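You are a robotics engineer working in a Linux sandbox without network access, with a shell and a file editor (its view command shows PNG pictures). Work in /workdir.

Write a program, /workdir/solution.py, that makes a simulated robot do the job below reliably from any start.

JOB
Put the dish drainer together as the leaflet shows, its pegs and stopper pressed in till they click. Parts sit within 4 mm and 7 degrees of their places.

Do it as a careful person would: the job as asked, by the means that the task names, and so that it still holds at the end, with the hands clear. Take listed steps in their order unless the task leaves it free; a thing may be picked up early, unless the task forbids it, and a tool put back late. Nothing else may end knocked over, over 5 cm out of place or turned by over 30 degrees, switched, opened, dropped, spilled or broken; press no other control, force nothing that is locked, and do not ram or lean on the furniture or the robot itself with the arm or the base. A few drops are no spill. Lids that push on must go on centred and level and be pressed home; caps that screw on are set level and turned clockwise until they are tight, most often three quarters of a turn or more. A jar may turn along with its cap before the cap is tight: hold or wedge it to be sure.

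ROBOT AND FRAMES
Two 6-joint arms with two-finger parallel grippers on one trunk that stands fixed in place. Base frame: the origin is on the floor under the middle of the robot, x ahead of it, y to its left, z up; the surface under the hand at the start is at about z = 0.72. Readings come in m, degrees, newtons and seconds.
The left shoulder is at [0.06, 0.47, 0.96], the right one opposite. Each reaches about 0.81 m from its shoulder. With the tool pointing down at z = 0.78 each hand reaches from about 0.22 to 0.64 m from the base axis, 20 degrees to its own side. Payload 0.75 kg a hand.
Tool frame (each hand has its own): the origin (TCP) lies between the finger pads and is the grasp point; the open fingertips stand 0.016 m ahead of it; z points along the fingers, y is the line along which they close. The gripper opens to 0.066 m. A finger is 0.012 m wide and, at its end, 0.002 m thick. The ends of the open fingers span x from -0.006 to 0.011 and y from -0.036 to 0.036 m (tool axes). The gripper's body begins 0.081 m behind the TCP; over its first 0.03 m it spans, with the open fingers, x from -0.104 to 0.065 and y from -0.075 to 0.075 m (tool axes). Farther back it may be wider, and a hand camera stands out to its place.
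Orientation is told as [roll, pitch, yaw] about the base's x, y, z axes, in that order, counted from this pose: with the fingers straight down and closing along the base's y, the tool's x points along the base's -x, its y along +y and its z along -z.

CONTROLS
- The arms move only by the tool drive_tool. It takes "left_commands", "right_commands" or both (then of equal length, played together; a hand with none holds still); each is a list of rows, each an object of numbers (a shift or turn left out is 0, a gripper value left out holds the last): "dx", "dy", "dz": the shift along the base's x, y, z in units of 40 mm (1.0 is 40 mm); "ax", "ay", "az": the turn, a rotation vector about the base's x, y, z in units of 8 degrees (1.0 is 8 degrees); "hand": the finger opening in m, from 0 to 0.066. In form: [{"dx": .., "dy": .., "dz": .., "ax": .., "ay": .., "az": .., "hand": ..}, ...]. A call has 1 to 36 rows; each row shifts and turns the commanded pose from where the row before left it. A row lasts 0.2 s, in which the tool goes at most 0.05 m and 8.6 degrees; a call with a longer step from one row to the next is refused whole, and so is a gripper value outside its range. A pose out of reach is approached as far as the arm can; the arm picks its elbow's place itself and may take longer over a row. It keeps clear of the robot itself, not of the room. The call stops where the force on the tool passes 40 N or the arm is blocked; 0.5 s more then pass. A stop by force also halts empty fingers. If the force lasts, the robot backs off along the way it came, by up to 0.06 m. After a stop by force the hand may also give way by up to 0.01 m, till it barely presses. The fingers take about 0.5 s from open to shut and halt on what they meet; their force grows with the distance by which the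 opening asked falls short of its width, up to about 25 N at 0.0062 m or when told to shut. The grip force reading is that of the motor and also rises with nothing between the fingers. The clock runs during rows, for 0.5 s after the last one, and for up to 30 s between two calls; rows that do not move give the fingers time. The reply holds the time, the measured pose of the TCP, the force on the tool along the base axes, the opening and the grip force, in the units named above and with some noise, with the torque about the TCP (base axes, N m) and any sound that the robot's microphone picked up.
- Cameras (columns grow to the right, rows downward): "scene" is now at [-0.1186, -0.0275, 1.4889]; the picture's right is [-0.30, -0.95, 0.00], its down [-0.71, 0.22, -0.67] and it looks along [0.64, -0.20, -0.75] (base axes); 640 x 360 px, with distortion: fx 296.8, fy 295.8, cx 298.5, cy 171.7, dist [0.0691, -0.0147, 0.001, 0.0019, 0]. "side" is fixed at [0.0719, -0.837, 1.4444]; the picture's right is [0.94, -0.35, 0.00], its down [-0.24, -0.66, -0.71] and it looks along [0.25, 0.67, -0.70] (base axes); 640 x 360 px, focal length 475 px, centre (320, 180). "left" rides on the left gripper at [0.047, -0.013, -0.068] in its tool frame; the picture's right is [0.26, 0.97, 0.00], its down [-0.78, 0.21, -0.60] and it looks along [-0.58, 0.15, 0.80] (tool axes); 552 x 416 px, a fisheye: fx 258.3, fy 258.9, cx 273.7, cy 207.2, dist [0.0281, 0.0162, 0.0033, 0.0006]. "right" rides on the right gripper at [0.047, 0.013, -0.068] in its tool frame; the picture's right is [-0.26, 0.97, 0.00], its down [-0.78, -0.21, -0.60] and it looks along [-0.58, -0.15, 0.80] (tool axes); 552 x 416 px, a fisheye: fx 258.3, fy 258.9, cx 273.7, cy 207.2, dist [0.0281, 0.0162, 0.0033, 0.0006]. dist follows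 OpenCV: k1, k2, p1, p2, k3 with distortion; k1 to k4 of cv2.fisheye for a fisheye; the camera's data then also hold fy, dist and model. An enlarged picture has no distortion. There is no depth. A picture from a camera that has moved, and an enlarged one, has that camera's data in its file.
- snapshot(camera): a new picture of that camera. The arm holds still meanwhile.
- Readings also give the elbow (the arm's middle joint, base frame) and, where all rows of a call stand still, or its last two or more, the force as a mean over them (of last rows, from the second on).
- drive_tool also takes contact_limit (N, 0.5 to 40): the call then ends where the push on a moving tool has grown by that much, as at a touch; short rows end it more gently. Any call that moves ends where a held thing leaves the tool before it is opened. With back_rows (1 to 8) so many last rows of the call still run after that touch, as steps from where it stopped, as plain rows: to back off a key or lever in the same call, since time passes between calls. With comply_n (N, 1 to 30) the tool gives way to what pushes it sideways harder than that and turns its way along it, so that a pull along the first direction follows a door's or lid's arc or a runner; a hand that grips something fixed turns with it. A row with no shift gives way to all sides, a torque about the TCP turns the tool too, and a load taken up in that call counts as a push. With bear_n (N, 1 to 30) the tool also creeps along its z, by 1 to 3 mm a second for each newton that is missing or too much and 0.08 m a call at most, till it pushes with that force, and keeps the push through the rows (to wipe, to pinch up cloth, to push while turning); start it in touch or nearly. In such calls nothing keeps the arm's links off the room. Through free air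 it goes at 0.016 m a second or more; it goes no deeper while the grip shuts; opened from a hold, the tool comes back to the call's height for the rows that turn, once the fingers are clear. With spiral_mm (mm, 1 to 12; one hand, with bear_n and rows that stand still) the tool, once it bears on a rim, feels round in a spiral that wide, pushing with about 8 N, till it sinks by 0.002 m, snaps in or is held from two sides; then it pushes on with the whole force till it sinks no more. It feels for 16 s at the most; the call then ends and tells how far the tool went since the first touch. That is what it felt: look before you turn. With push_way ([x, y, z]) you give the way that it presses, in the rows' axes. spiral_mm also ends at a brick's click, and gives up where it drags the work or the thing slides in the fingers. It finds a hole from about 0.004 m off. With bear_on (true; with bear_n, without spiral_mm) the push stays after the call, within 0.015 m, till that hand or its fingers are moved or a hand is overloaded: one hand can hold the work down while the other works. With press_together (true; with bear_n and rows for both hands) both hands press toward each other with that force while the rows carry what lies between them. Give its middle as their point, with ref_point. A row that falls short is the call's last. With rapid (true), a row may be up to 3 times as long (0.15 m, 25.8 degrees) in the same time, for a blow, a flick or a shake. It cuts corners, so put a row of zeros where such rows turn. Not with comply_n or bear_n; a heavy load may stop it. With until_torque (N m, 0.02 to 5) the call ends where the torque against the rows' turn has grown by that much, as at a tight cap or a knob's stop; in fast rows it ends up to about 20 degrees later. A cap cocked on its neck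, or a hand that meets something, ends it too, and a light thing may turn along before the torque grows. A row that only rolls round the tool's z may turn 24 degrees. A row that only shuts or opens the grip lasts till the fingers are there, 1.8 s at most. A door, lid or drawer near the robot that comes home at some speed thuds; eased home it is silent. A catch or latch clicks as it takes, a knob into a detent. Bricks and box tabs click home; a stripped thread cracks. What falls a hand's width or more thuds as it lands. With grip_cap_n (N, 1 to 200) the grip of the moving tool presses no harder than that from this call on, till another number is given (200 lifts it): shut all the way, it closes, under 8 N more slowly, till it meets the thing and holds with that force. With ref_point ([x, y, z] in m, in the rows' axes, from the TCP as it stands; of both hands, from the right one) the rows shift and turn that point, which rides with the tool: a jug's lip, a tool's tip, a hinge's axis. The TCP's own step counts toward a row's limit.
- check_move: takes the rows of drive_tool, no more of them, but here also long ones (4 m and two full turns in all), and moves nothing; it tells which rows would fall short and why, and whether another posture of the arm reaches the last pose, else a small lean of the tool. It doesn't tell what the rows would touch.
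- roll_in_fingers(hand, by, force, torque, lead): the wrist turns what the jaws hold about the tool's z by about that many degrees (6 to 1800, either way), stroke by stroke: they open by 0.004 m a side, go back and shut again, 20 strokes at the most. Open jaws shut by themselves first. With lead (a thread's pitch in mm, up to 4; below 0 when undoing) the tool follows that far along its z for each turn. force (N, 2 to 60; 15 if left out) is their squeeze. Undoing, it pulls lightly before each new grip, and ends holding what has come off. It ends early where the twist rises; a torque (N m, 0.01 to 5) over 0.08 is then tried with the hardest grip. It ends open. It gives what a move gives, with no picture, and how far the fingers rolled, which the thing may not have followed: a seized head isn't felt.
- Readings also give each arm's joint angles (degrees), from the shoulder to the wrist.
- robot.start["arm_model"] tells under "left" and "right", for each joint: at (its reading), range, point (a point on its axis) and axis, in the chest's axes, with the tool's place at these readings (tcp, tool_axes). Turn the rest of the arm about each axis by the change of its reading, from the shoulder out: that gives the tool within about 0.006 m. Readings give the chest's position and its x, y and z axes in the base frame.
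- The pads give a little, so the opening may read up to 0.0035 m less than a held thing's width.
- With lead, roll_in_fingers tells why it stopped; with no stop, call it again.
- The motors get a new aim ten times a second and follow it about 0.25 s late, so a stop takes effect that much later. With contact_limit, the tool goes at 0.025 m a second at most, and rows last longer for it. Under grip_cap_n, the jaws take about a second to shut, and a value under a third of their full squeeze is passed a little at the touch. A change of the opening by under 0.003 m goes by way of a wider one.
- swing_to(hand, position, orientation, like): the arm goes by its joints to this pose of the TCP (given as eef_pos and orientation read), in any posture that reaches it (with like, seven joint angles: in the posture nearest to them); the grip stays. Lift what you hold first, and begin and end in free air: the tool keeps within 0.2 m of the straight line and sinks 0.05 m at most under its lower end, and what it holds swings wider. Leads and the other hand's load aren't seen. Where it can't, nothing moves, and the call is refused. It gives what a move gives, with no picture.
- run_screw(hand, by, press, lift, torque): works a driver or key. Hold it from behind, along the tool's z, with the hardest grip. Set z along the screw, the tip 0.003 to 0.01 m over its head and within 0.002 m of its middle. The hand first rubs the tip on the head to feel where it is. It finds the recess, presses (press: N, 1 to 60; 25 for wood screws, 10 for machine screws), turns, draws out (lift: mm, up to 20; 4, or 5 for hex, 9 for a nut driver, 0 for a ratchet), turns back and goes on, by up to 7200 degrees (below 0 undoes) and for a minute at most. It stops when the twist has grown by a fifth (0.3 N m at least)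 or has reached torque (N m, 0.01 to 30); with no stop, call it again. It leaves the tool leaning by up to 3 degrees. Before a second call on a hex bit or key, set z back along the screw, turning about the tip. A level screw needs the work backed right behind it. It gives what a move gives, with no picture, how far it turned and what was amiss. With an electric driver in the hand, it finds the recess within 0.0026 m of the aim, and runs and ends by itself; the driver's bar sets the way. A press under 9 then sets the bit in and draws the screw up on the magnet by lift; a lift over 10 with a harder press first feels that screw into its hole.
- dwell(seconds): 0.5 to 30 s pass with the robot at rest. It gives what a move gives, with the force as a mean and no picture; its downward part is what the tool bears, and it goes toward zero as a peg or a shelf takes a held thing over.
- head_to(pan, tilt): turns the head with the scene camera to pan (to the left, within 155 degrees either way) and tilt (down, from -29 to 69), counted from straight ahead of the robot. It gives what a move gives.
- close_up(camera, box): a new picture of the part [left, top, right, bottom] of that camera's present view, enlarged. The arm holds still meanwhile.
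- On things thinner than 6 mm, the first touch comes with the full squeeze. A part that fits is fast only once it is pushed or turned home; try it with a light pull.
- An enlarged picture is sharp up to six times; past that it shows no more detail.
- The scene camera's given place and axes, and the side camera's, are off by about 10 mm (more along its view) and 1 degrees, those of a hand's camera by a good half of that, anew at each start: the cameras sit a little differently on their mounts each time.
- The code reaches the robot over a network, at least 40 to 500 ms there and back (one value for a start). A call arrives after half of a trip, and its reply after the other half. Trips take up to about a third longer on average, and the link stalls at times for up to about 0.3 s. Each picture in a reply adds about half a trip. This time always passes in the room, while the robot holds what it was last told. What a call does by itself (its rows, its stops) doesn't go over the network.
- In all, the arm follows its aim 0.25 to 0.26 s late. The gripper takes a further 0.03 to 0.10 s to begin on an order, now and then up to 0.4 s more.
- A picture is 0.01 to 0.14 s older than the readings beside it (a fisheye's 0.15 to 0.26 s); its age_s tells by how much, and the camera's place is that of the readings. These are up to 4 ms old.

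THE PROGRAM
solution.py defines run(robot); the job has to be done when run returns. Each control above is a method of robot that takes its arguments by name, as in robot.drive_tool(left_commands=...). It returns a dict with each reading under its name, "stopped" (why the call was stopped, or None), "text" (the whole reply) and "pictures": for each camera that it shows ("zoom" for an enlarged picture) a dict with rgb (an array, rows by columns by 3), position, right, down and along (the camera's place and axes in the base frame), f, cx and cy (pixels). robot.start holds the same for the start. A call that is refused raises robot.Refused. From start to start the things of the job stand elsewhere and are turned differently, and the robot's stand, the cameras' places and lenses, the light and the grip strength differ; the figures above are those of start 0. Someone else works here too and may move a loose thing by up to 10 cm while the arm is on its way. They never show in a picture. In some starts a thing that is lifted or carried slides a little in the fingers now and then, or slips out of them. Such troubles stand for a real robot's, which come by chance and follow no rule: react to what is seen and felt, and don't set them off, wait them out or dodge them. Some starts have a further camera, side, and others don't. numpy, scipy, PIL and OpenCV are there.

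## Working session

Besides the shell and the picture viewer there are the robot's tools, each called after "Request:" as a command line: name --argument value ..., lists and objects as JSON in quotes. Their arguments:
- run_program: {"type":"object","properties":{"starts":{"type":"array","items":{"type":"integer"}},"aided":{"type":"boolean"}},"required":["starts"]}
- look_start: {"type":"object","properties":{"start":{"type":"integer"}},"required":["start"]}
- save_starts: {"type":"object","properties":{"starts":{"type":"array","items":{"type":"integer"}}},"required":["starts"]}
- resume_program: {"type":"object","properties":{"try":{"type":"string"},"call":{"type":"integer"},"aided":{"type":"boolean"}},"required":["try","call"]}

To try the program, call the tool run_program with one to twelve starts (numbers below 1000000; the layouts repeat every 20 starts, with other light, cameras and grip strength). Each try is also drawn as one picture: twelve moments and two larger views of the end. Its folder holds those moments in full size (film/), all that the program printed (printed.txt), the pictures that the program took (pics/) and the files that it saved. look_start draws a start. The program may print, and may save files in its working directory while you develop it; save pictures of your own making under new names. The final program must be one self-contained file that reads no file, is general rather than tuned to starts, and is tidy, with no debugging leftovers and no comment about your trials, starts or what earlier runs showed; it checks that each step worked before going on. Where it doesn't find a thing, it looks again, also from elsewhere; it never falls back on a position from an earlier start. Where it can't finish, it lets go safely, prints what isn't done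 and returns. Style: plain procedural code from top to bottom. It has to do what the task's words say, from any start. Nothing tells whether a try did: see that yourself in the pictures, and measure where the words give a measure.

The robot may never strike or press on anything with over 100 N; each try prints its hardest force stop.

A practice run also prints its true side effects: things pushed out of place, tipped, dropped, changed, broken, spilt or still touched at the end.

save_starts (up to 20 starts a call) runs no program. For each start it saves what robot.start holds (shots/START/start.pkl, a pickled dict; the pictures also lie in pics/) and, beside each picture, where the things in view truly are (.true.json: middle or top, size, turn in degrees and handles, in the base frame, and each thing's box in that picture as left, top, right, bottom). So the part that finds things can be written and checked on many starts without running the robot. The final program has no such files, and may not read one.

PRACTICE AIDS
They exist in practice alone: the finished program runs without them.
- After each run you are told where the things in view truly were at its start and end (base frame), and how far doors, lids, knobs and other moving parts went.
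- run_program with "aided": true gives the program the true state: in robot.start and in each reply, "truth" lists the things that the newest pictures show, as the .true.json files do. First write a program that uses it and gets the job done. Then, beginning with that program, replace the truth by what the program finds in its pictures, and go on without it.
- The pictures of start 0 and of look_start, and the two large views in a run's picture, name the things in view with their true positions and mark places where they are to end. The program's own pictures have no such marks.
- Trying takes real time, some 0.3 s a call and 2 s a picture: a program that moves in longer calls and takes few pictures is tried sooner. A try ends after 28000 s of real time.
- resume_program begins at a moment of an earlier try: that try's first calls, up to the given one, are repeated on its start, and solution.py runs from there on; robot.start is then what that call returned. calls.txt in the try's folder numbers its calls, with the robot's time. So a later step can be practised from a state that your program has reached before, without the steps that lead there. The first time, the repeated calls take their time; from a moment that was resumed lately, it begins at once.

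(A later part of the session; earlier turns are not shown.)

View /workdir/pics/m0.png

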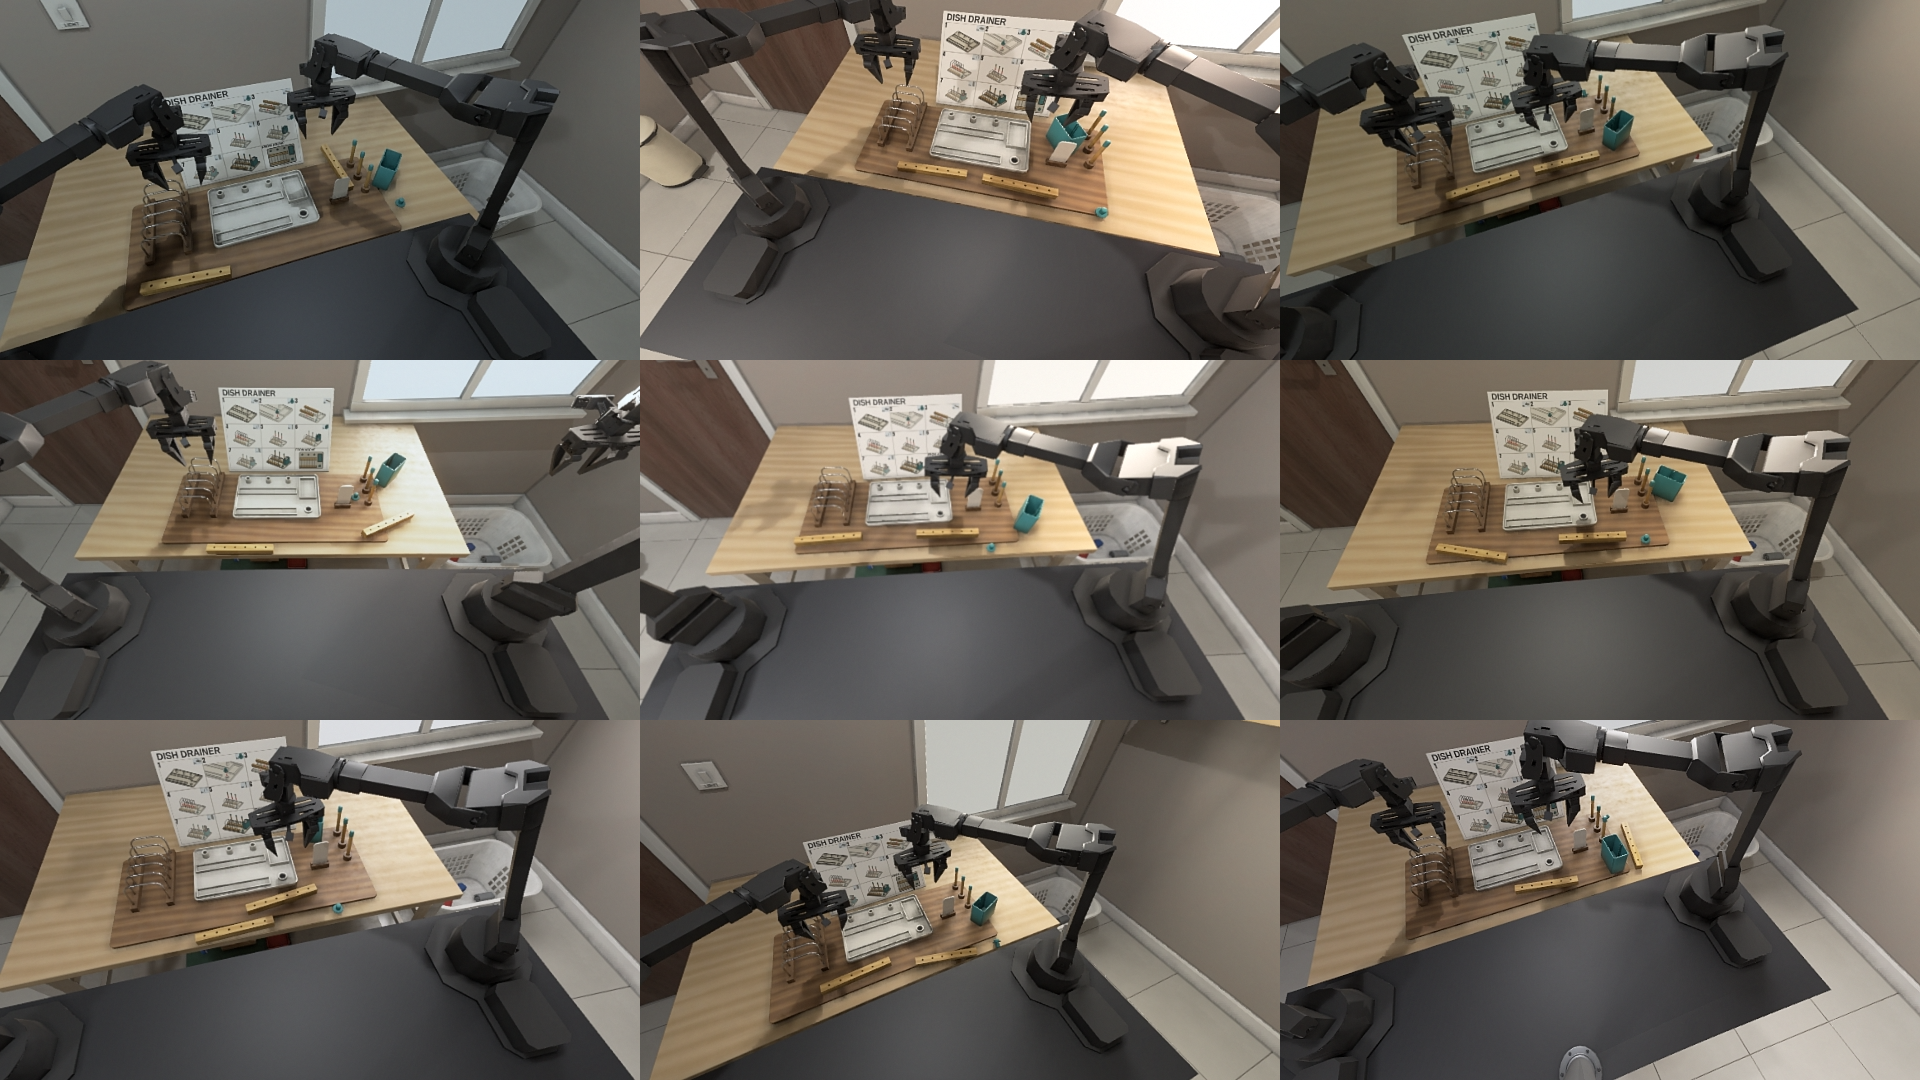

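```bash
cd /workdir; cat > truthlib.py <<'E'
import json,pickle,glob
def things(i):
    th={}
    for f in glob.glob(f'/workdir/shots/{i}/pics/*.true.json'):
        for t in json.load(open(f))['things']:
            th[(t['name'],tuple(t['centre']))]=t
    return [th[k] for k in sorted(th)]
E
python3 -c "
from truthlib import *
for i in range(20):
    s=pickle.load(open(f'shots/{i}/start.pkl','rb'))
    T=things(i)
    b=[t for t in T if t['name']=='drainer base'][0]
    o=f'{i} n={len(T)} side={\"side\" in s[\"pictures\"]} base {b[\"centre\"][:2]} {b[\"yaw\"]}'
    for t in T:
        if t['name'] in('bamboo rail','cutlery cup','drain stopper'):
            o+=f' | {t[\"name\"].split()[1][:4]} {t[\"centre\"][0]-b[\"centre\"][0]:.3f},{t[\"centre\"][1]-b[\"centre\"][1]:.3f},{t[\"centre\"][2]:.3f} y{t[\"yaw\"]:.0f} t{t[\"tilt\"]}'
    print(o)
"
cat > solution.py <<'E'
import numpy as np
def run(robot):
    s=robot.start
    r=robot.head_to(pan=0,tilt=45)
    p=robot.snapshot(camera='scene')
    print(p['text'])
    for box in ([200,50,380,190],[220,60,300,120],[280,60,360,120],[220,110,300,170],[280,110,360,170],[200,150,380,260],[150,140,250,230],[330,140,440,230]):
        r=robot.close_up(camera='scene',box=box)
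        print({k:(v.shape if hasattr(v,'shape') and v.ndim>1 else v) for k,v in r['pictures']['zoom'].items()}, r['text'])
E
```

```text
0 n=16 side=True base [0.435, -0.08] -90.0 | rail -0.180,0.235,0.742 y-96 t0 | rail 0.087,-0.289,0.742 y3 t0 | cup -0.004,-0.431,0.773 y48 t6 | stop -0.115,-0.431,0.734 y-139 t0
1 n=16 side=True base [0.485, 0.02] -90.0 | rail -0.165,-0.135,0.742 y-92 t0 | rail -0.165,0.135,0.742 y-87 t0 | cup 0.033,-0.259,0.777 y-61 t0 | stop -0.200,-0.365,0.744 y24 t0
2 n=16 side=True base [0.535, -0.03] -90.0 | rail -0.165,-0.135,0.742 y-92 t0 | rail -0.165,0.135,0.742 y-87 t0 | cup -0.117,-0.333,0.777 y-149 t0 | stop 0.140,-0.306,0.736 y-41 t48
3 n=16 side=True base [0.535, 0.07] -90.0 | rail -0.234,0.117,0.732 y90 t0 | rail -0.138,-0.398,0.741 y118 t5 | cup 0.097,-0.441,0.773 y48 t6 | stop -0.011,-0.299,0.744 y-12 t0
4 n=16 side=True base [0.535, 0.07] -90.0 | rail -0.165,-0.135,0.742 y-92 t0 | rail -0.162,0.277,0.742 y92 t0 | cup -0.122,-0.429,0.773 y61 t7 | stop -0.227,-0.283,0.734 y-162 t0
5 n=16 side=True base [0.535, 0.02] -90.0 | rail -0.189,0.247,0.742 y75 t0 | rail -0.165,-0.135,0.742 y-92 t0 | cup 0.026,-0.430,0.773 y147 t6 | stop -0.185,-0.309,0.744 y-29 t0
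6 n=16 side=True base [0.535, 0.02] -90.0 | rail -0.228,0.050,0.732 y-87 t0 | rail -0.159,-0.098,0.742 y98 t0 | cup 0.107,-0.268,0.777 y-108 t0 | stop -0.222,-0.256,0.734 y2 t0
7 n=16 side=True base [0.485, -0.08] -90.0 | rail -0.219,-0.161,0.739 y-101 t13 | rail -0.165,0.135,0.742 y-87 t0 | cup -0.106,-0.373,0.777 y-155 t0 | stop -0.240,-0.358,0.732 y-59 t114
8 n=16 side=True base [0.485, 0.02] -90.0 | rail -0.167,-0.080,0.742 y81 t0 | rail -0.093,-0.441,0.732 y-9 t0 | cup -0.146,-0.339,0.777 y92 t0 | stop 0.071,-0.403,0.737 y-5 t53
9 n=16 side=True base [0.485, 0.02] -90.0 | rail -0.216,-0.107,0.740 y-102 t13 | rail -0.179,0.142,0.742 y-114 t0 | cup 0.060,-0.235,0.777 y-90 t0 | stop -0.130,-0.373,0.744 y-158 t0
10 n=16 side=True base [0.535, 0.02] -90.0 | rail -0.193,-0.215,0.742 y91 t0 | rail -0.191,0.080,0.742 y65 t0 | cup -0.012,-0.424,0.773 y72 t8 | stop -0.239,-0.357,0.732 y-108 t113
11 n=16 side=True base [0.485, 0.02] -90.0 | rail -0.198,-0.234,0.742 y107 t0 | rail -0.180,0.209,0.742 y-98 t0 | cup 0.089,-0.247,0.777 y-5 t0 | stop -0.189,-0.052,0.744 y-175 t0Traceback (most recent call last):
  File "<string>", line 6, in <module>
    b=[t for t in T if t['name']=='drainer base'][0]
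      ~~~~~~~~~~~~~~~~~~~~~~~~~~~~~~~~~~~~~~~~~~~^^^
IndexError: list index out of range
```

Request:
run_program --starts '[3]'

```text
start 3: the program ran to its end; ended at 2 s after 10 calls; force stops 0; side effects: none; picture: runs/002_start3/film.png
truly, at the start (base frame, m): bamboo rail middle [0.301, 0.187, 0.732], turned 90.0 degrees; bamboo rail middle [0.397, -0.328, 0.741], turned 118.0 degrees; plate hoop middle [0.452, 0.35, 0.779], turned -90.0 degrees; plate hoop middle [0.49, 0.35, 0.779], turned -90.0 degrees; plate hoop middle [0.528, 0.35, 0.779], turned -90.0 degrees; plate hoop middle [0.566, 0.35, 0.779], turned -90.0 degrees; plate hoop middle [0.604, 0.35, 0.779], turned -90.0 degrees; plate hoop middle [0.642, 0.35, 0.779], turned -90.0 degrees; cutlery cup middle [0.632, -0.371, 0.773], turned 48.0 degrees; cup divider middle [0.485, -0.175, 0.786], turned -90.0 degrees; glass peg middle [0.62, -0.275, 0.792], turned -90.0 degrees; glass peg middle [0.56, -0.275, 0.792], turned -90.0 degrees; glass peg middle [0.5, -0.275, 0.792], turned -90.0 degrees; drain stopper middle [0.524, -0.229, 0.744], turned -12.0 degrees; oak work board middle [0.495, 0.07, 0.735], turned -90.0 degrees; drainer base middle [0.535, 0.07, 0.742], turned -90.0 degrees
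truly, at the end (base frame, m): bamboo rail middle [0.301, 0.187, 0.732], turned 90.0 degrees; bamboo rail middle [0.397, -0.328, 0.741], turned 118.0 degrees; plate hoop middle [0.452, 0.35, 0.779], turned -90.0 degrees; plate hoop middle [0.49, 0.35, 0.779], turned -90.0 degrees; plate hoop middle [0.528, 0.35, 0.779], turned -90.0 degrees; plate hoop middle [0.566, 0.35, 0.779], turned -90.0 degrees; plate hoop middle [0.604, 0.35, 0.779], turned -90.0 degrees; plate hoop middle [0.642, 0.35, 0.779], turned -90.0 degrees; cutlery cup middle [0.632, -0.371, 0.773], turned 48.0 degrees; cup divider middle [0.485, -0.175, 0.786], turned -90.0 degrees; glass peg middle [0.62, -0.275, 0.792], turned -90.0 degrees; glass peg middle [0.56, -0.275, 0.792], turned -90.0 degrees; glass peg middle [0.5, -0.275, 0.792], turned -90.0 degrees; drain stopper middle [0.524, -0.229, 0.744], turned -12.0 degrees; oak work board middle [0.495, 0.07, 0.735], turned -90.0 degrees; drainer base middle [0.535, 0.07, 0.742], turned -90.0 degrees
0e-04,  1.4985e+00]), 'right': array([ 0.0016, -1.    ,  0.    ]), 'down': array([-0.7066, -0.0011, -0.7076]), 'along': array([ 0.7076,  0.0011, -0.7066]), 'f': 642.9, 'cx': 341.7, 'cy': 311.0, 'age_s': 0.017, 'rgb': (358, 640, 3)} 2.58 times; it has an f, cx and cy of its own
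{'position': array([-1.1490e-01,  1.0000e-04,  1.4985e+00]), 'right': array([ 0.0016, -1.    ,  0.    ]), 'down': array([-0.7066, -0.0011, -0.7076]), 'along': array([ 0.7076,  0.0011, -0.7066]), 'f': 1504.7, 'cx': 551.3, 'cy': 669.7, 'age_s': 0.017, 'rgb': (358, 640, 3)} 6.05 times; it has an f, cx and cy of its own
{'position': array([-1.1490e-01,  1.0000e-04,  1.4985e+00]), 'right': array([ 0.0016, -1.    ,  0.    ]), 'down': array([-0.7066, -0.0011, -0.7076]), 'along': array([ 0.7076,  0.0011, -0.7066]), 'f': 1504.7, 'cx': 191.3, 'cy': 669.7, 'age_s': 0.027, 'rgb': (358, 640, 3)} 6.05 times; it has an f, cx and cy of its own
{'position': array([-1.1490e-01,  1.0000e-04,  1.4985e+00]), 'right': array([ 0.0016, -1.    ,  0.    ]), 'down': array([-0.7066, -0.0011, -0.7076]), 'along': array([ 0.7076,  0.0011, -0.7066]), 'f': 1486.2, 'cx': 548.9, 'cy': 368.5, 'age_s': 0.037, 'rgb': (358, 640, 3)} 5.97 times; it has an f, cx and cy of its own
{'position': array([-1.1490e-01,  1.0000e-04,  1.4985e+00]), 'right': array([ 0.0016, -1.    ,  0.    ]), 'down': array([-0.7066, -0.0011, -0.7076]), 'along': array([ 0.7076,  0.0011, -0.7066]), 'f': 1486.2, 'cx': 192.5, 'cy': 368.5, 'age_s': 0.024, 'rgb': (358, 640, 3)} 5.97 times; it has an f, cx and cy of its own
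{'position': array([-1.1490e-01,  1.0000e-04,  1.4985e+00]), 'right': array([ 0.0016, -1.    ,  0.    ]), 'down': array([-0.7066, -0.0011, -0.7076]), 'along': array([ 0.7076,  0.0011, -0.7066]), 'f': 814.2, 'cx': 347.6, 'cy': 71.0, 'age_s': 0.035, 'rgb': (358, 640, 3)} 3.27 times; it has an f, cx and cy of its own
{'position': array([-1.1490e-01,  1.0000e-04,  1.4985e+00]), 'right': array([ 0.0016, -1.    ,  0.    ]), 'down': array([-0.7066, -0.0011, -0.7076]), 'along': array([ 0.7076,  0.0011, -0.7066]), 'f': 992.6, 'cx': 706.9, 'cy': 126.5, 'age_s': 0.045, 'rgb': (358, 640, 3)} 3.99 times; it has an f, cx and cy of its own
{'position': array([-1.1490e-01,  1.0000e-04,  1.4985e+00]), 'right': array([ 0.0016, -1.    ,  0.    ]), 'down': array([-0.7066, -0.0011, -0.7076]), 'along': array([ 0.7076,  0.0011, -0.7066]), 'f': 992.6, 'cx': -18.4, 'cy': 126.5, 'age_s': 0.022, 'rgb': (358, 640, 3)} 3.99 times; it has an f, cx and cy of its own
```

```bash
cd /workdir; ls -R runs; cat runs/002_start3/calls.txt; python3 -c "
from truthlib import *
for i in range(12,20):
    s=pickle.load(open(f'shots/{i}/start.pkl','rb'))
    T=things(i)
    b=[t for t in T if t['name']=='oak work board'][0]
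    b['centre'][0]+=.04
    o=f'{i} n={len(T)} side={\"side\" in s[\"pictures\"]} base {b[\"centre\"][:2]} {b[\"yaw\"]}'
    for t in T:
        if t['name'] in('bamboo rail','cutlery cup','drain stopper'):
            o+=f' | {t[\"name\"].split()[1][:4]} {t[\"centre\"][0]-b[\"centre\"][0]:.3f},{t[\"centre\"][1]-b[\"centre\"][1]:.3f},{t[\"centre\"][2]:.3f} y{t[\"yaw\"]:.0f} t{t[\"tilt\"]}'
    print(o)
for i in range(20):
    s=pickle.load(open(f'shots/{i}/start.pkl','rb'))
    print(i,s['left_eef_pos'],s['left_orientation'],s['right_eef_pos'],s['right_orientation'],s['left_joint angles'],s['right_joint angles'],[round(p['f']) for p in s['pictures'].values()])
"
```

```text
runs:
002_start3

runs/002_start3:
calls.txt
film
film.png
pics
printed.txt
solution.py

runs/002_start3/film:
00_0s.png
01_0s.png
02_0s.png
03_1s.png
04_1s.png
05_1s.png
06_1s.png
07_1s.png
08_1s.png
09_2s.png
10_2s.png
11_2s.png

runs/002_start3/pics:
000_left.json
000_left.png
000_right.json
000_right.png
000_scene.json
000_scene.png
000_side.json
000_side.png
002_scene.json
002_scene.png
003_zoom.json
003_zoom.png
004_zoom.json
004_zoom.png
005_zoom.json
005_zoom.png
006_zoom.json
006_zoom.png
007_zoom.json
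007_zoom.png
008_zoom.json
008_zoom.png
009_zoom.json
009_zoom.png
010_zoom.json
010_zoom.png
1 1.2 s head_to
2 1.3 s snapshot
3 1.4 s close_up
4 1.5 s close_up
5 1.6 s close_up
6 1.7 s close_up
7 1.8 s close_up
8 1.9 s close_up
9 2.1 s close_up
10 2.2 s close_upTraceback (most recent call last):
  File "<string>", line 6, in <module>
    b=[t for t in T if t['name']=='oak work board'][0]
      ~~~~~~~~~~~~~~~~~~~~~~~~~~~~~~~~~~~~~~~~~~~~~^^^
IndexError: list index out of range
```

```bash
cd /workdir; python3 -c "
from truthlib import *
for i in range(12,20):
    s=pickle.load(open(f'shots/{i}/start.pkl','rb'))
    T=things(i)
    b=[t for t in T if t['name']=='plate hoop'][0]
    b['centre'][0]+=.083;b['centre'][1]-=.28
    o=f'{i} n={len(T)} side={\"side\" in s[\"pictures\"]} base {b[\"centre\"][0]:.3f} {b[\"centre\"][1]:.3f} {b[\"yaw\"]}'
    for t in T:
        if t['name'] in('bamboo rail','cutlery cup','drain stopper'):
            o+=f' | {t[\"name\"].split()[1][:4]} {t[\"centre\"][0]-b[\"centre\"][0]:.3f},{t[\"centre\"][1]-b[\"centre\"][1]:.3f},{t[\"centre\"][2]:.3f} y{t[\"yaw\"]:.0f} t{t[\"tilt\"]}'
    print(o, set(t['name'] for t in T) if len(T)!=16 else '')
for i in range(20):
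    s=pickle.load(open(f'shots/{i}/start.pkl','rb'))
    print(i,s['left_eef_pos'],s['left_orientation'],s['right_eef_pos'],s['right_orientation'],[round(p['f']) for p in s['pictures'].values()])
import cv2,numpy as np
ims=[cv2.imread(f'runs/002_start3/pics/{i:03d}_zoom.png') for i in (4,5,6,7,8,3,9,10)]
cv2.imwrite('pics/a.png',np.vstack([np.hstack(ims[j*2:j*2+2]) for j in range(4)]))
ims=[cv2.imread(f'shots/{i}/pics/000_scene.png') for i in range(9,20)]
ims.append(ims[0]*0)
cv2.imwrite(f'pics/m1.png',np.vstack([np.hstack(ims[j*3:j*3+3]) for j in range(4)]))
"
```

```text
12 n=14 side=True base 0.585 0.020 -90.0 | rail -0.202,0.118,0.742 y-99 t0 | rail -0.189,-0.288,0.742 y78 t0 | cup 0.183,-0.304,0.767 y43 t0 | stop 0.110,-0.411,0.736 y105 t48 {'glass peg', 'cup divider', 'cutlery cup', 'drain stopper', 'bamboo rail', 'plate hoop'}
13 n=16 side=True base 0.485 0.020 -90.0 | rail -0.203,-0.143,0.742 y85 t0 | rail -0.201,0.165,0.742 y72 t0 | cup 0.162,-0.302,0.767 y2 t0 | stop -0.192,-0.358,0.744 y-73 t0 
14 n=16 side=True base 0.585 -0.030 -90.0 | rail -0.224,-0.244,0.732 y-93 t0 | rail -0.165,0.135,0.742 y-87 t0 | cup -0.011,-0.443,0.767 y-125 t0 | stop -0.090,-0.339,0.744 y-105 t0 
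15 n=16 side=True base 0.485 0.020 -90.0 | rail -0.166,0.112,0.742 y94 t0 | rail -0.159,-0.175,0.742 y-82 t0 | cup 0.073,-0.436,0.773 y164 t6 | stop 0.177,-0.334,0.734 y-2 t0 
16 n=16 side=True base 0.435 0.070 -90.0 | rail -0.191,0.209,0.742 y91 t0 | rail -0.165,-0.135,0.742 y-92 t0 | cup -0.014,-0.439,0.772 y-65 t12 | stop -0.145,-0.403,0.737 y95 t53 
17 n=16 side=True base 0.485 -0.030 -90.0 | rail -0.165,0.135,0.742 y-87 t0 | rail -0.115,-0.307,0.742 y81 t0 | cup 0.056,-0.437,0.773 y12 t6 | stop -0.179,-0.320,0.744 y-122 t0 
18 n=16 side=True base 0.485 0.070 -90.0 | rail -0.165,-0.135,0.742 y-92 t0 | rail -0.154,0.247,0.742 y-82 t0 | cup -0.096,-0.438,0.773 y127 t6 | stop -0.219,-0.097,0.736 y29 t8 
19 n=16 side=True base 0.435 0.070 -90.0 | rail -0.194,0.260,0.742 y-91 t0 | rail -0.177,-0.196,0.742 y108 t0 | cup 0.162,-0.372,0.767 y161 t0 | stop 0.010,-0.226,0.744 y128 t0 
0 [0.344, 0.0853, 1.0162] [0.7, 0.3, 0.0] [0.3913, -0.2387, 1.0447] [-0.4, 0.5, 0.1] [297, 258, 258, 475]
1 [0.4202, 0.2758, 1.0006] [0.3, 0.6, 0.0] [0.3345, -0.1148, 1.022] [-0.5, 0.5, 0.1] [272, 258, 258, 494]
2 [0.3218, 0.1484, 1.0172] [0.6, 0.4, -0.1] [0.3301, -0.1274, 0.9962] [-0.5, 0.6, 0.1] [275, 258, 258, 399]
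3 [0.4188, 0.2624, 1.0126] [0.3, 0.5, 0.0] [0.3642, -0.6678, 1.0179] [1.2, 1.8, -0.1] [249, 258, 258, 335]
4 [0.2648, 0.768, 0.9725] [-1.8, 1.2, 0.0] [0.3449, -0.078, 0.9851] [-0.6, 0.5, 0.1] [250, 258, 258, 442]
5 [0.296, 0.7453, 1.037] [-1.0, 1.0, 0.0] [0.3366, -0.1072, 0.9797] [-0.4, 0.5, 0.0] [275, 258, 258, 362]
6 [0.313, 0.7283, 0.9719] [-1.5, 1.5, 0.1] [0.3381, -0.1041, 1.0035] [-0.5, 0.5, 0.0] [297, 258, 258, 464]
7 [0.3453, 0.0773, 0.9749] [0.5, 0.4, 0.0] [0.3642, -0.2064, 1.0343] [-0.4, 0.2, 0.0] [241, 258, 258, 494]
8 [0.4056, 0.205, 0.9689] [0.4, 0.6, 0.0] [0.268, -0.1093, 1.0643] [-0.6, 0.5, 0.0] [245, 258, 258, 359]
9 [0.3522, 0.2265, 1.0101] [0.5, 0.5, 0.0] [0.3423, -0.0889, 1.0252] [-0.6, 0.5, 0.1] [259, 258, 258, 494]
10 [0.3767, 0.1814, 0.9997] [0.5, 0.5, -0.1] [0.3828, -0.167, 0.9657] [-0.6, 0.6, 0.1] [277, 258, 258, 383]
11 [0.3675, 0.2002, 0.98] [0.4, 0.3, 0.1] [0.434, -0.7466, 0.9346] [0.5, 0.6, -0.1] [267, 258, 258, 494]
12 [0.3095, 0.7327, 1.0024] [-1.5, 1.3, 0.1] [0.4196, -0.7631, 0.9846] [0.5, 0.6, -0.1] [222, 258, 258, 327]
13 [0.3709, 0.1929, 1.0327] [0.5, 0.5, 0.0] [0.4282, -0.7513, 0.9354] [0.5, 0.7, -0.1] [230, 258, 258, 371]
14 [0.3324, 0.7111, 1.0361] [-1.4, 1.6, 0.1] [0.3819, -0.1696, 0.9805] [-0.4, 0.5, 0.1] [286, 258, 258, 377]
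15 [0.3236, 0.144, 0.9999] [0.6, 0.4, -0.1] [0.2804, -0.0731, 1.0421] [-0.7, 0.2, 0.1] [231, 258, 258, 414]
16 [0.3459, 0.2358, 1.0666] [0.3, 0.3, 0.0] [0.3515, -0.0391, 1.0049] [-0.7, 0.6, 0.1] [246, 258, 258, 403]
17 [0.3262, 0.1391, 1.0382] [0.5, 0.4, 0.0] [0.3225, -0.146, 1.0367] [-0.6, 0.5, 0.1] [300, 258, 258, 354]
18 [0.4226, 0.3337, 1.0707] [0.4, 0.6, -0.1] [0.3488, -0.06, 0.9958] [-0.7, 0.4, 0.0] [251, 258, 258, 368]
19 [0.4266, 0.3444, 0.9759] [0.2, 0.6, -0.1] [0.2895, -0.012, 1.0056] [-0.6, 0.3, 0.2] [268, 258, 258, 316]
```

View /workdir/pics/a.png

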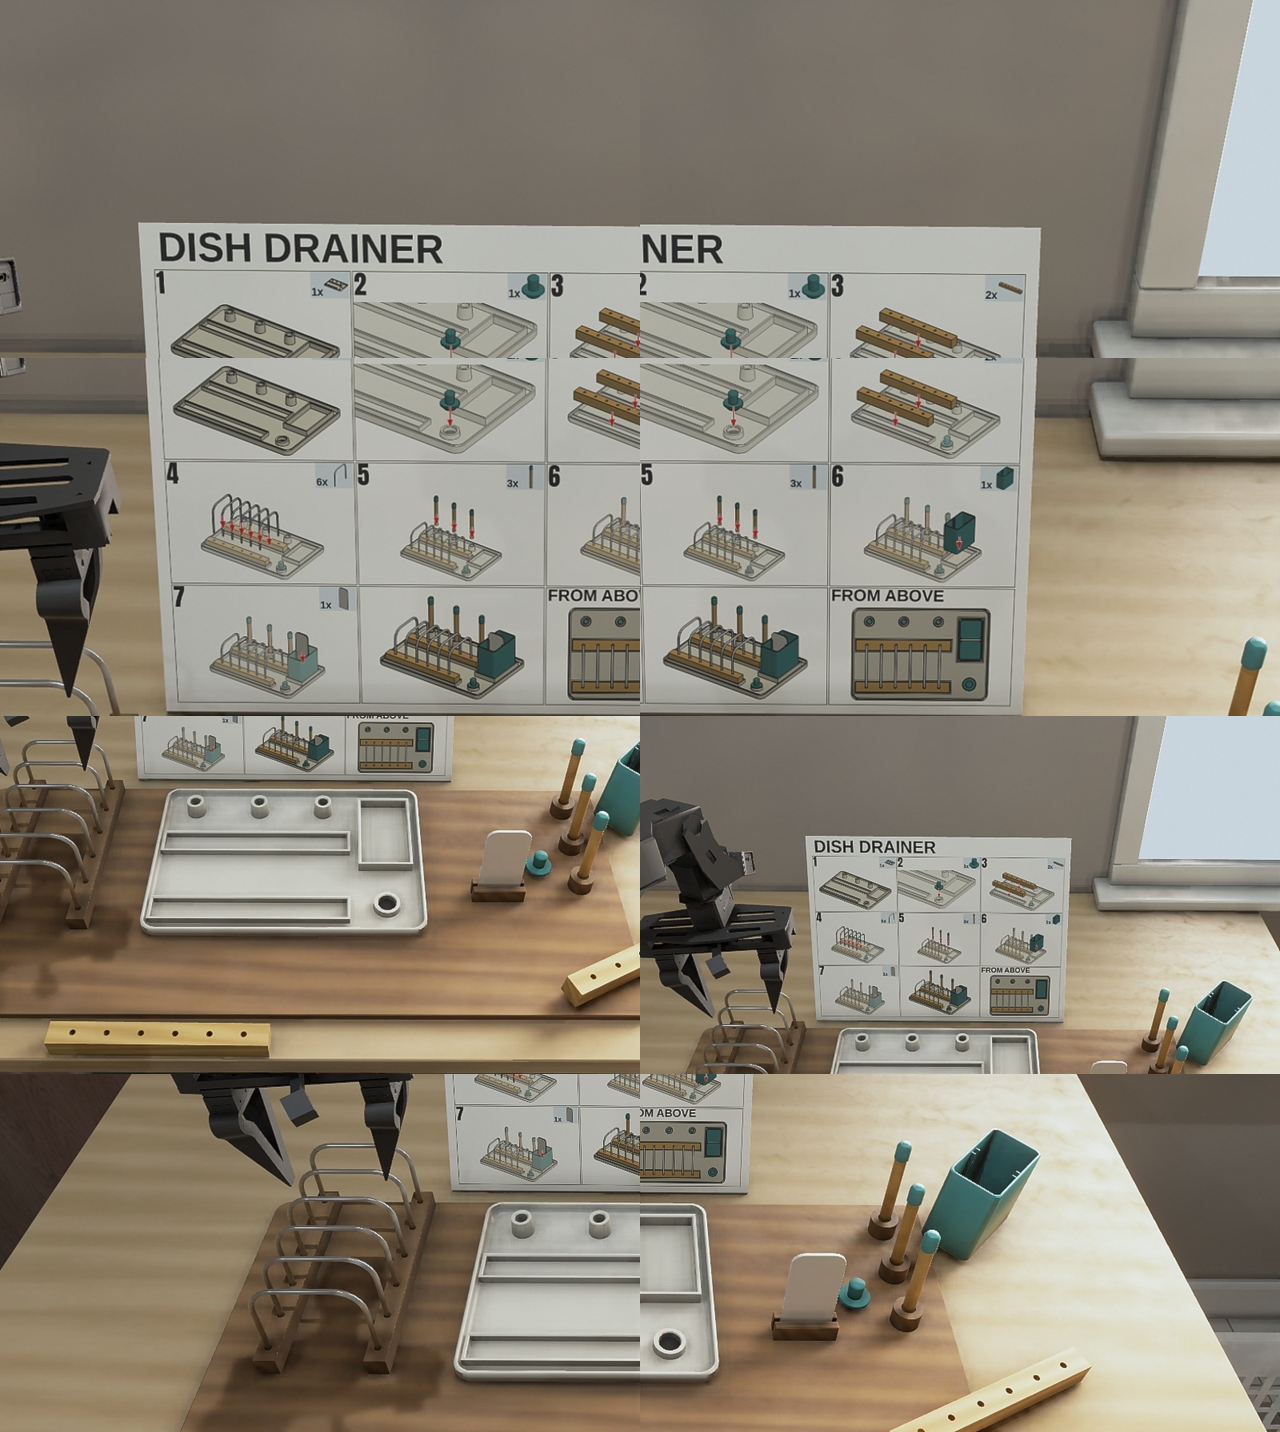

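View /workdir/pics/m1.png

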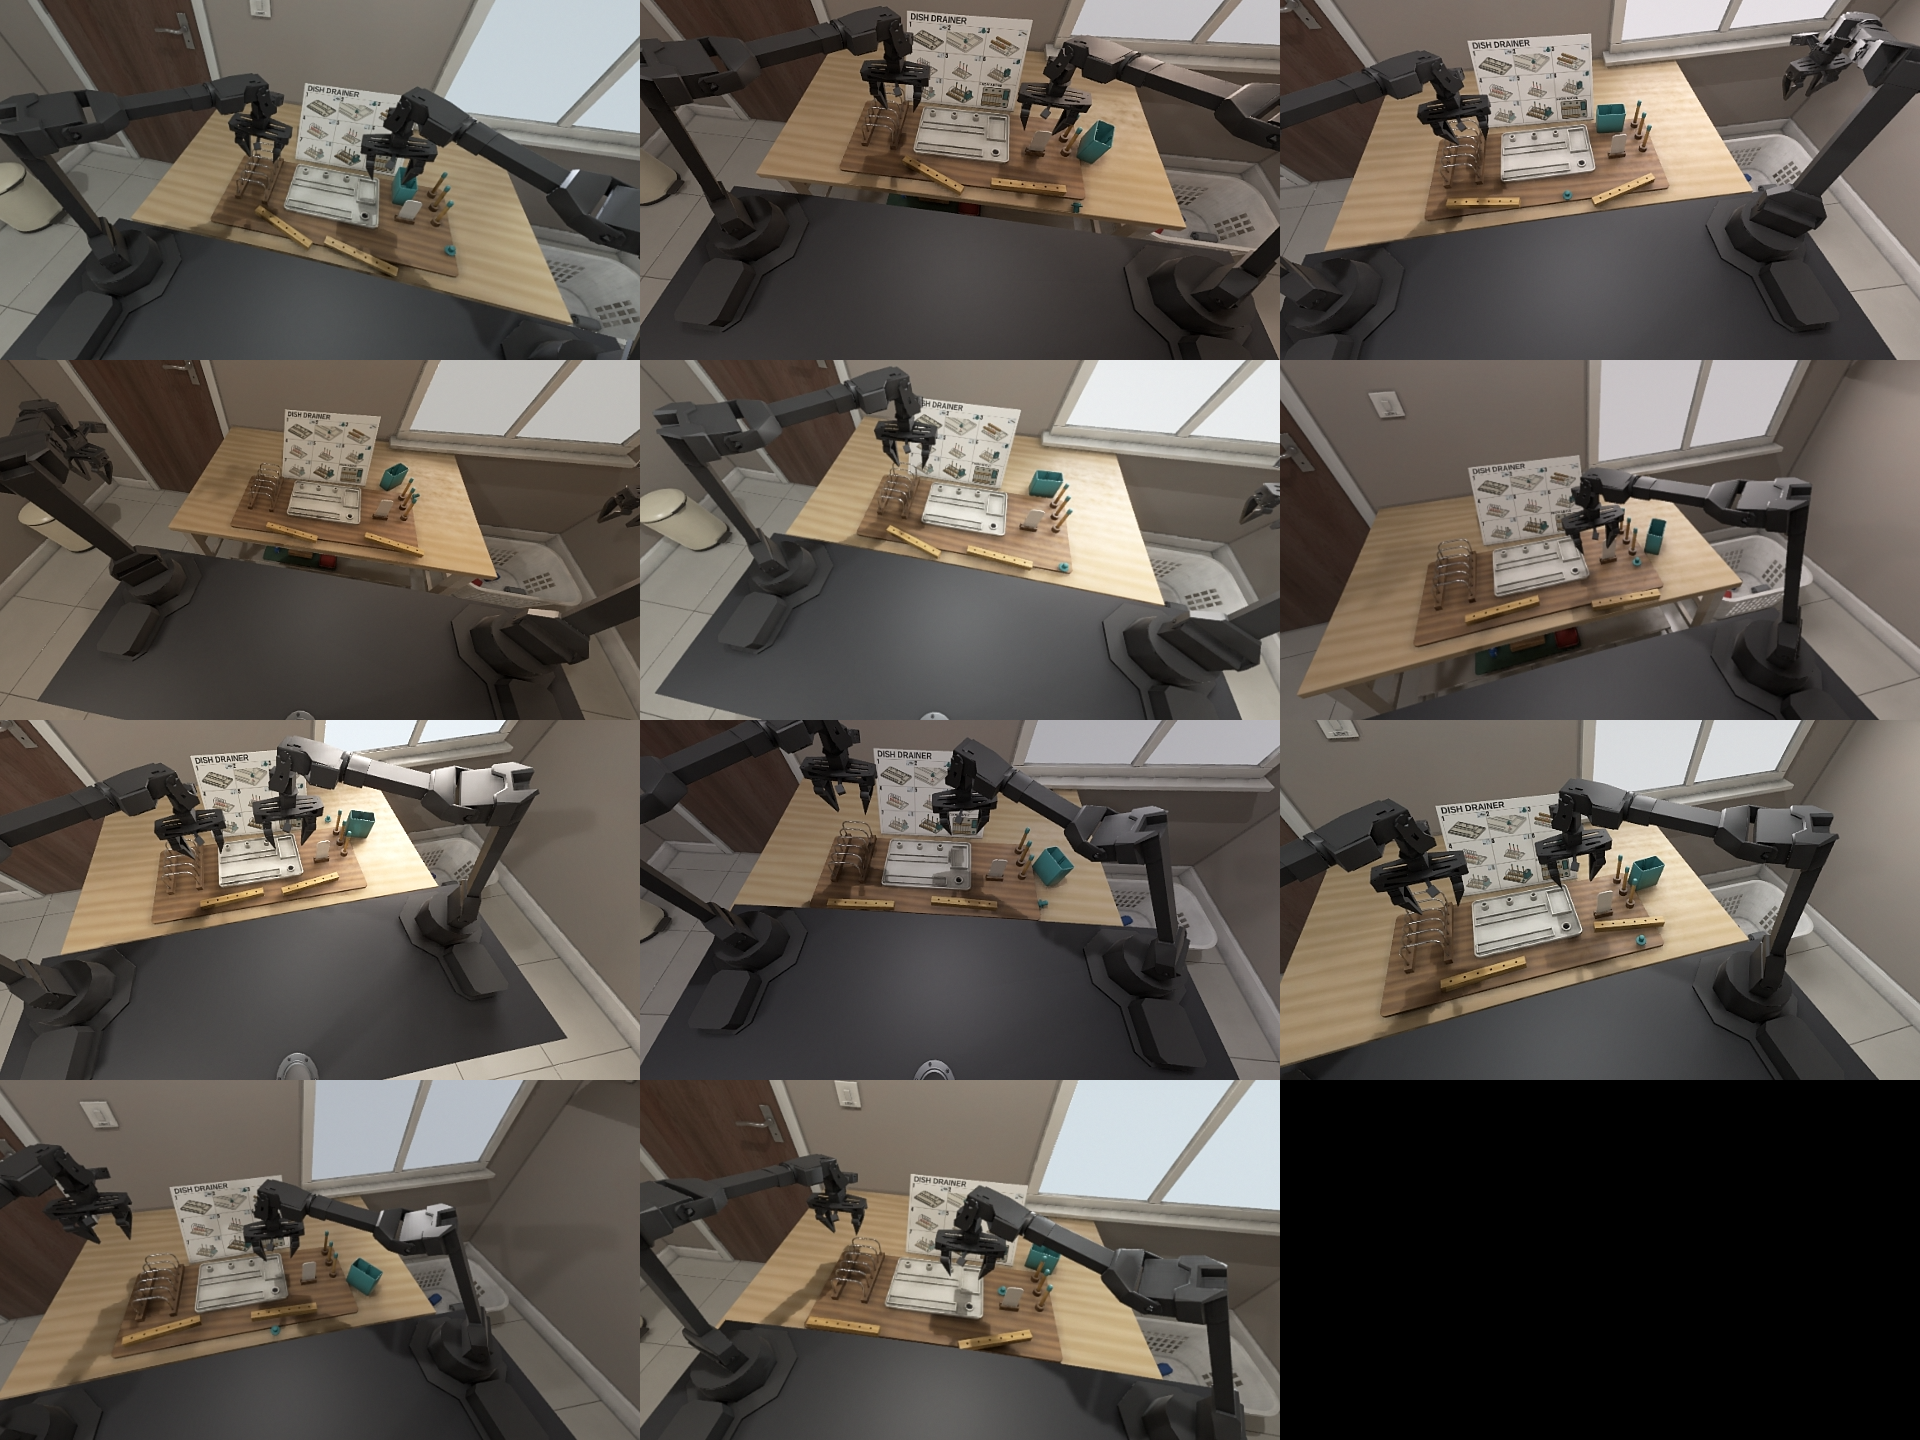

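```bash
cd /workdir; cat > solution.py <<'E'
import numpy as np, pickle
from scipy.spatial.transform import Rotation as Rot
R0=np.diag([-1.,1,-1])
def ori(o): return Rot.from_euler('xyz',o,degrees=True).as_matrix()@R0
LOG=[]
def strip(r):
    d={k:v for k,v in r.items() if k!='pictures'}
    d['pictures']={c:{a:b for a,b in p.items() if a!='rgb'} for c,p in r.get('pictures',{}).items()}
    return d
def run(robot):
    st=dict(robot.start)
    def call(name,**kw):
        r=getattr(robot,name)(**kw)
        LOG.append((name,kw,strip(r)))
        st.update(r)
        return r
    def go(h,p,o,**kw):
        p0=np.array(st[h+'_eef_pos']);Rc=ori(st[h+'_orientation'])
        d=np.array(p)-p0; w=Rot.from_matrix(ori(o)@Rc.T).as_rotvec(degrees=True)
        n=int(max(np.linalg.norm(d)/.03,np.linalg.norm(w)/7))+1
        row=dict(zip(('dx','dy','dz','ax','ay','az'),map(float,np.r_[d/.04/n,w/8/n])))
        r=call('drive_tool',**{h+'_commands':[row]*n},**kw)
        print('go',h,p,o,'->',r[h+'_eef_pos'],r[h+'_orientation'],r[h+'_contact_force'],r['clock'],r['stopped'],list(r['pictures']))
        return r
    def look(h,boxes=()):
        call('snapshot',camera=h)
        for b in boxes: call('close_up',camera=h,box=b)
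    r=go('left',[.3,.45,1.0],[0,0,0]); print(r['text'])
    r=go('right',[.45,-.3,1.0],[0,0,0])
    r=go('right',[.5,.05,.93],[0,0,0])
    look('right',[[76,0,476,300]])
    r=go('right',[.56,.05,.93],[0,20,0])
    look('right',[[76,0,476,300]])
    for i in range(3):
        r=call('drive_tool',right_commands=[{}]); print(r['right_eef_pos'],r['right_orientation'],r['right_contact_force'])
    for ax in ('dx','dy','dz'):
      for sg in (1,-1):
        for i in range(5):
            r=call('drive_tool',right_commands=[{ax:sg*.025}]); print(ax,sg,r['right_eef_pos'],r['right_orientation'],r['right_contact_force'],r['right_joint angles'])
    r=call('check_move',right_commands=[{'dx':5}]); print(r['text'])
    pickle.dump(LOG,open('log.pkl','wb'))
E
```

```text
(no output)
```

Request:
run_program --starts '[3]'

```text
start 3: the program ran to its end; ended at 36 s after 42 calls; force stops 0; side effects: none; picture: runs/003_start3/film.png
truly, at the start (base frame, m): bamboo rail middle [0.301, 0.187, 0.732], turned 90.0 degrees; bamboo rail middle [0.397, -0.328, 0.741], turned 118.0 degrees; plate hoop middle [0.452, 0.35, 0.779], turned -90.0 degrees; plate hoop middle [0.49, 0.35, 0.779], turned -90.0 degrees; plate hoop middle [0.528, 0.35, 0.779], turned -90.0 degrees; plate hoop middle [0.566, 0.35, 0.779], turned -90.0 degrees; plate hoop middle [0.604, 0.35, 0.779], turned -90.0 degrees; plate hoop middle [0.642, 0.35, 0.779], turned -90.0 degrees; cutlery cup middle [0.632, -0.371, 0.773], turned 48.0 degrees; cup divider middle [0.485, -0.175, 0.786], turned -90.0 degrees; glass peg middle [0.62, -0.275, 0.792], turned -90.0 degrees; glass peg middle [0.56, -0.275, 0.792], turned -90.0 degrees; glass peg middle [0.5, -0.275, 0.792], turned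 -90.0 degrees; drain stopper middle [0.524, -0.229, 0.744], turned -12.0 degrees; oak work board middle [0.495, 0.07, 0.735], turned -90.0 degrees; drainer base middle [0.535, 0.07, 0.742], turned -90.0 degrees
truly, at the end (base frame, m): bamboo rail middle [0.301, 0.187, 0.732], turned 90.0 degrees; bamboo rail middle [0.397, -0.328, 0.741], turned 118.0 degrees; plate hoop middle [0.452, 0.35, 0.779], turned -90.0 degrees; plate hoop middle [0.49, 0.35, 0.779], turned -90.0 degrees; plate hoop middle [0.528, 0.35, 0.779], turned -90.0 degrees; plate hoop middle [0.566, 0.35, 0.779], turned -90.0 degrees; plate hoop middle [0.604, 0.35, 0.779], turned -90.0 degrees; plate hoop middle [0.642, 0.35, 0.779], turned -90.0 degrees; cutlery cup middle [0.632, -0.371, 0.773], turned 48.0 degrees; cup divider middle [0.485, -0.175, 0.786], turned -90.0 degrees; glass peg middle [0.62, -0.275, 0.792], turned -90.0 degrees; glass peg middle [0.56, -0.275, 0.792], turned -90.0 degrees; glass peg middle [0.5, -0.275, 0.792], turned -90.0 degrees; drain stopper middle [0.524, -0.229, 0.744], turned -12.0 degrees; drainer base middle [0.535, 0.07, 0.742], turned -90.0 degrees; oak work board middle [0.495, 0.07, 0.735], turned -90.0 degrees
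1.6, 0.2] [12.5, 11.4, 0.1] [42.9, 57.4, 0.0, 21.6, -0.5, 103.8, 42.5]
dx -1 [0.4776, -0.0834, 0.929] [-2.2, 1.6, 0.2] [13.9, 12.4, 0.9] [43.0, 56.6, 0.0, 23.2, -0.5, 102.9, 42.6]
dy 1 [0.4776, -0.0821, 0.9315] [-2.0, 1.4, 0.2] [-1.5, -1.5, -4.1] [43.1, 56.8, 0.0, 22.4, -0.5, 103.2, 42.7]
dy 1 [0.4772, -0.0817, 0.9319] [-2.0, 1.3, 0.2] [1.2, 1.5, -3.4] [43.1, 56.7, 0.0, 22.5, -0.5, 103.2, 42.7]
dy 1 [0.4777, -0.0808, 0.9376] [-1.6, 1.0, 0.2] [-3.8, -3.9, -2.8] [43.2, 57.1, 0.0, 20.5, -0.5, 104.2, 42.7]
dy 1 [0.478, -0.079, 0.9496] [-0.8, 0.1, 0.3] [-5.5, -6.3, -1.4] [43.3, 57.7, 0.0, 16.9, -0.5, 106.0, 42.9]
dy 1 [0.4779, -0.0786, 0.9502] [-0.8, 0.0, 0.3] [-6.1, -6.6, -0.7] [43.3, 57.7, 0.0, 16.8, -0.5, 106.1, 42.9]
dy -1 [0.4779, -0.0785, 0.9502] [-0.8, 0.0, 0.3] [1.7, 0.4, 1.9] [43.3, 57.7, 0.0, 16.8, -0.5, 106.0, 42.9]
dy -1 [0.4778, -0.0785, 0.95] [-0.8, 0.1, 0.3] [1.4, 1.6, 1.2] [43.3, 57.7, 0.0, 16.9, -0.5, 106.0, 42.9]
dy -1 [0.4766, -0.0797, 0.9418] [-1.4, 0.8, 0.3] [6.5, 5.9, 1.2] [43.3, 57.2, 0.0, 19.5, -0.5, 104.9, 42.9]
dy -1 [0.4763, -0.0803, 0.9368] [-1.7, 1.1, 0.3] [9.5, 8.8, 2.0] [43.3, 56.8, 0.0, 21.3, -0.5, 103.9, 42.9]
dy -1 [0.4763, -0.0811, 0.9348] [-1.9, 1.2, 0.2] [10.2, 11.0, 0.9] [43.2, 56.6, 0.0, 21.9, -0.5, 103.6, 42.9]
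dz 1 [0.4765, -0.0813, 0.9341] [-1.9, 1.3, 0.2] [7.5, 7.2, -0.1] [43.2, 56.7, 0.0, 22.1, -0.5, 103.6, 42.9]
dz 1 [0.4765, -0.0812, 0.9345] [-1.9, 1.3, 0.2] [-1.8, -2.4, -3.4] [43.2, 56.8, 0.0, 21.7, -0.5, 103.8, 42.9]
dz 1 [0.4764, -0.0812, 0.9348] [-1.9, 1.3, 0.2] [6.0, 6.4, -0.4] [43.2, 56.7, 0.0, 22.0, -0.5, 103.7, 42.9]
dz 1 [0.4763, -0.0813, 0.9387] [-1.8, 1.2, 0.2] [-2.9, -1.9, -4.2] [43.2, 57.0, 0.0, 20.4, -0.5, 104.6, 42.9]
dz 1 [0.4768, -0.0811, 0.9432] [-1.5, 0.9, 0.2] [-4.3, -2.9, -4.0] [43.2, 57.4, 0.0, 18.9, -0.5, 105.5, 42.9]
dz -1 [0.476, -0.0818, 0.9404] [-1.8, 1.2, 0.1] [8.5, 9.0, 0.5] [43.2, 56.8, 0.0, 20.5, -0.5, 104.8, 42.9]
dz -1 [0.4761, -0.0818, 0.9393] [-1.8, 1.2, 0.1] [9.5, 9.6, 1.9] [43.2, 56.7, 0.0, 20.9, -0.5, 104.5, 42.9]
dz -1 [0.4761, -0.082, 0.9364] [-1.9, 1.3, 0.1] [10.8, 9.5, 1.7] [43.2, 56.5, 0.0, 22.0, -0.5, 103.8, 42.9]
dz -1 [0.4756, -0.0824, 0.931] [-2.2, 1.6, 0.1] [6.8, 6.4, -0.7] [43.2, 56.2, 0.0, 23.6, -0.5, 102.9, 42.9]
dz -1 [0.4756, -0.0825, 0.9313] [-2.2, 1.6, 0.1] [7.6, 8.9, 0.0] [43.2, 56.2, 0.0, 23.6, -0.5, 102.9, 42.9]
right hand would fall short: row 1 (row 1: the arm is stretched; short by 0.195 m and 0.0 degrees; no clear posture reaches the last pose from here)
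```

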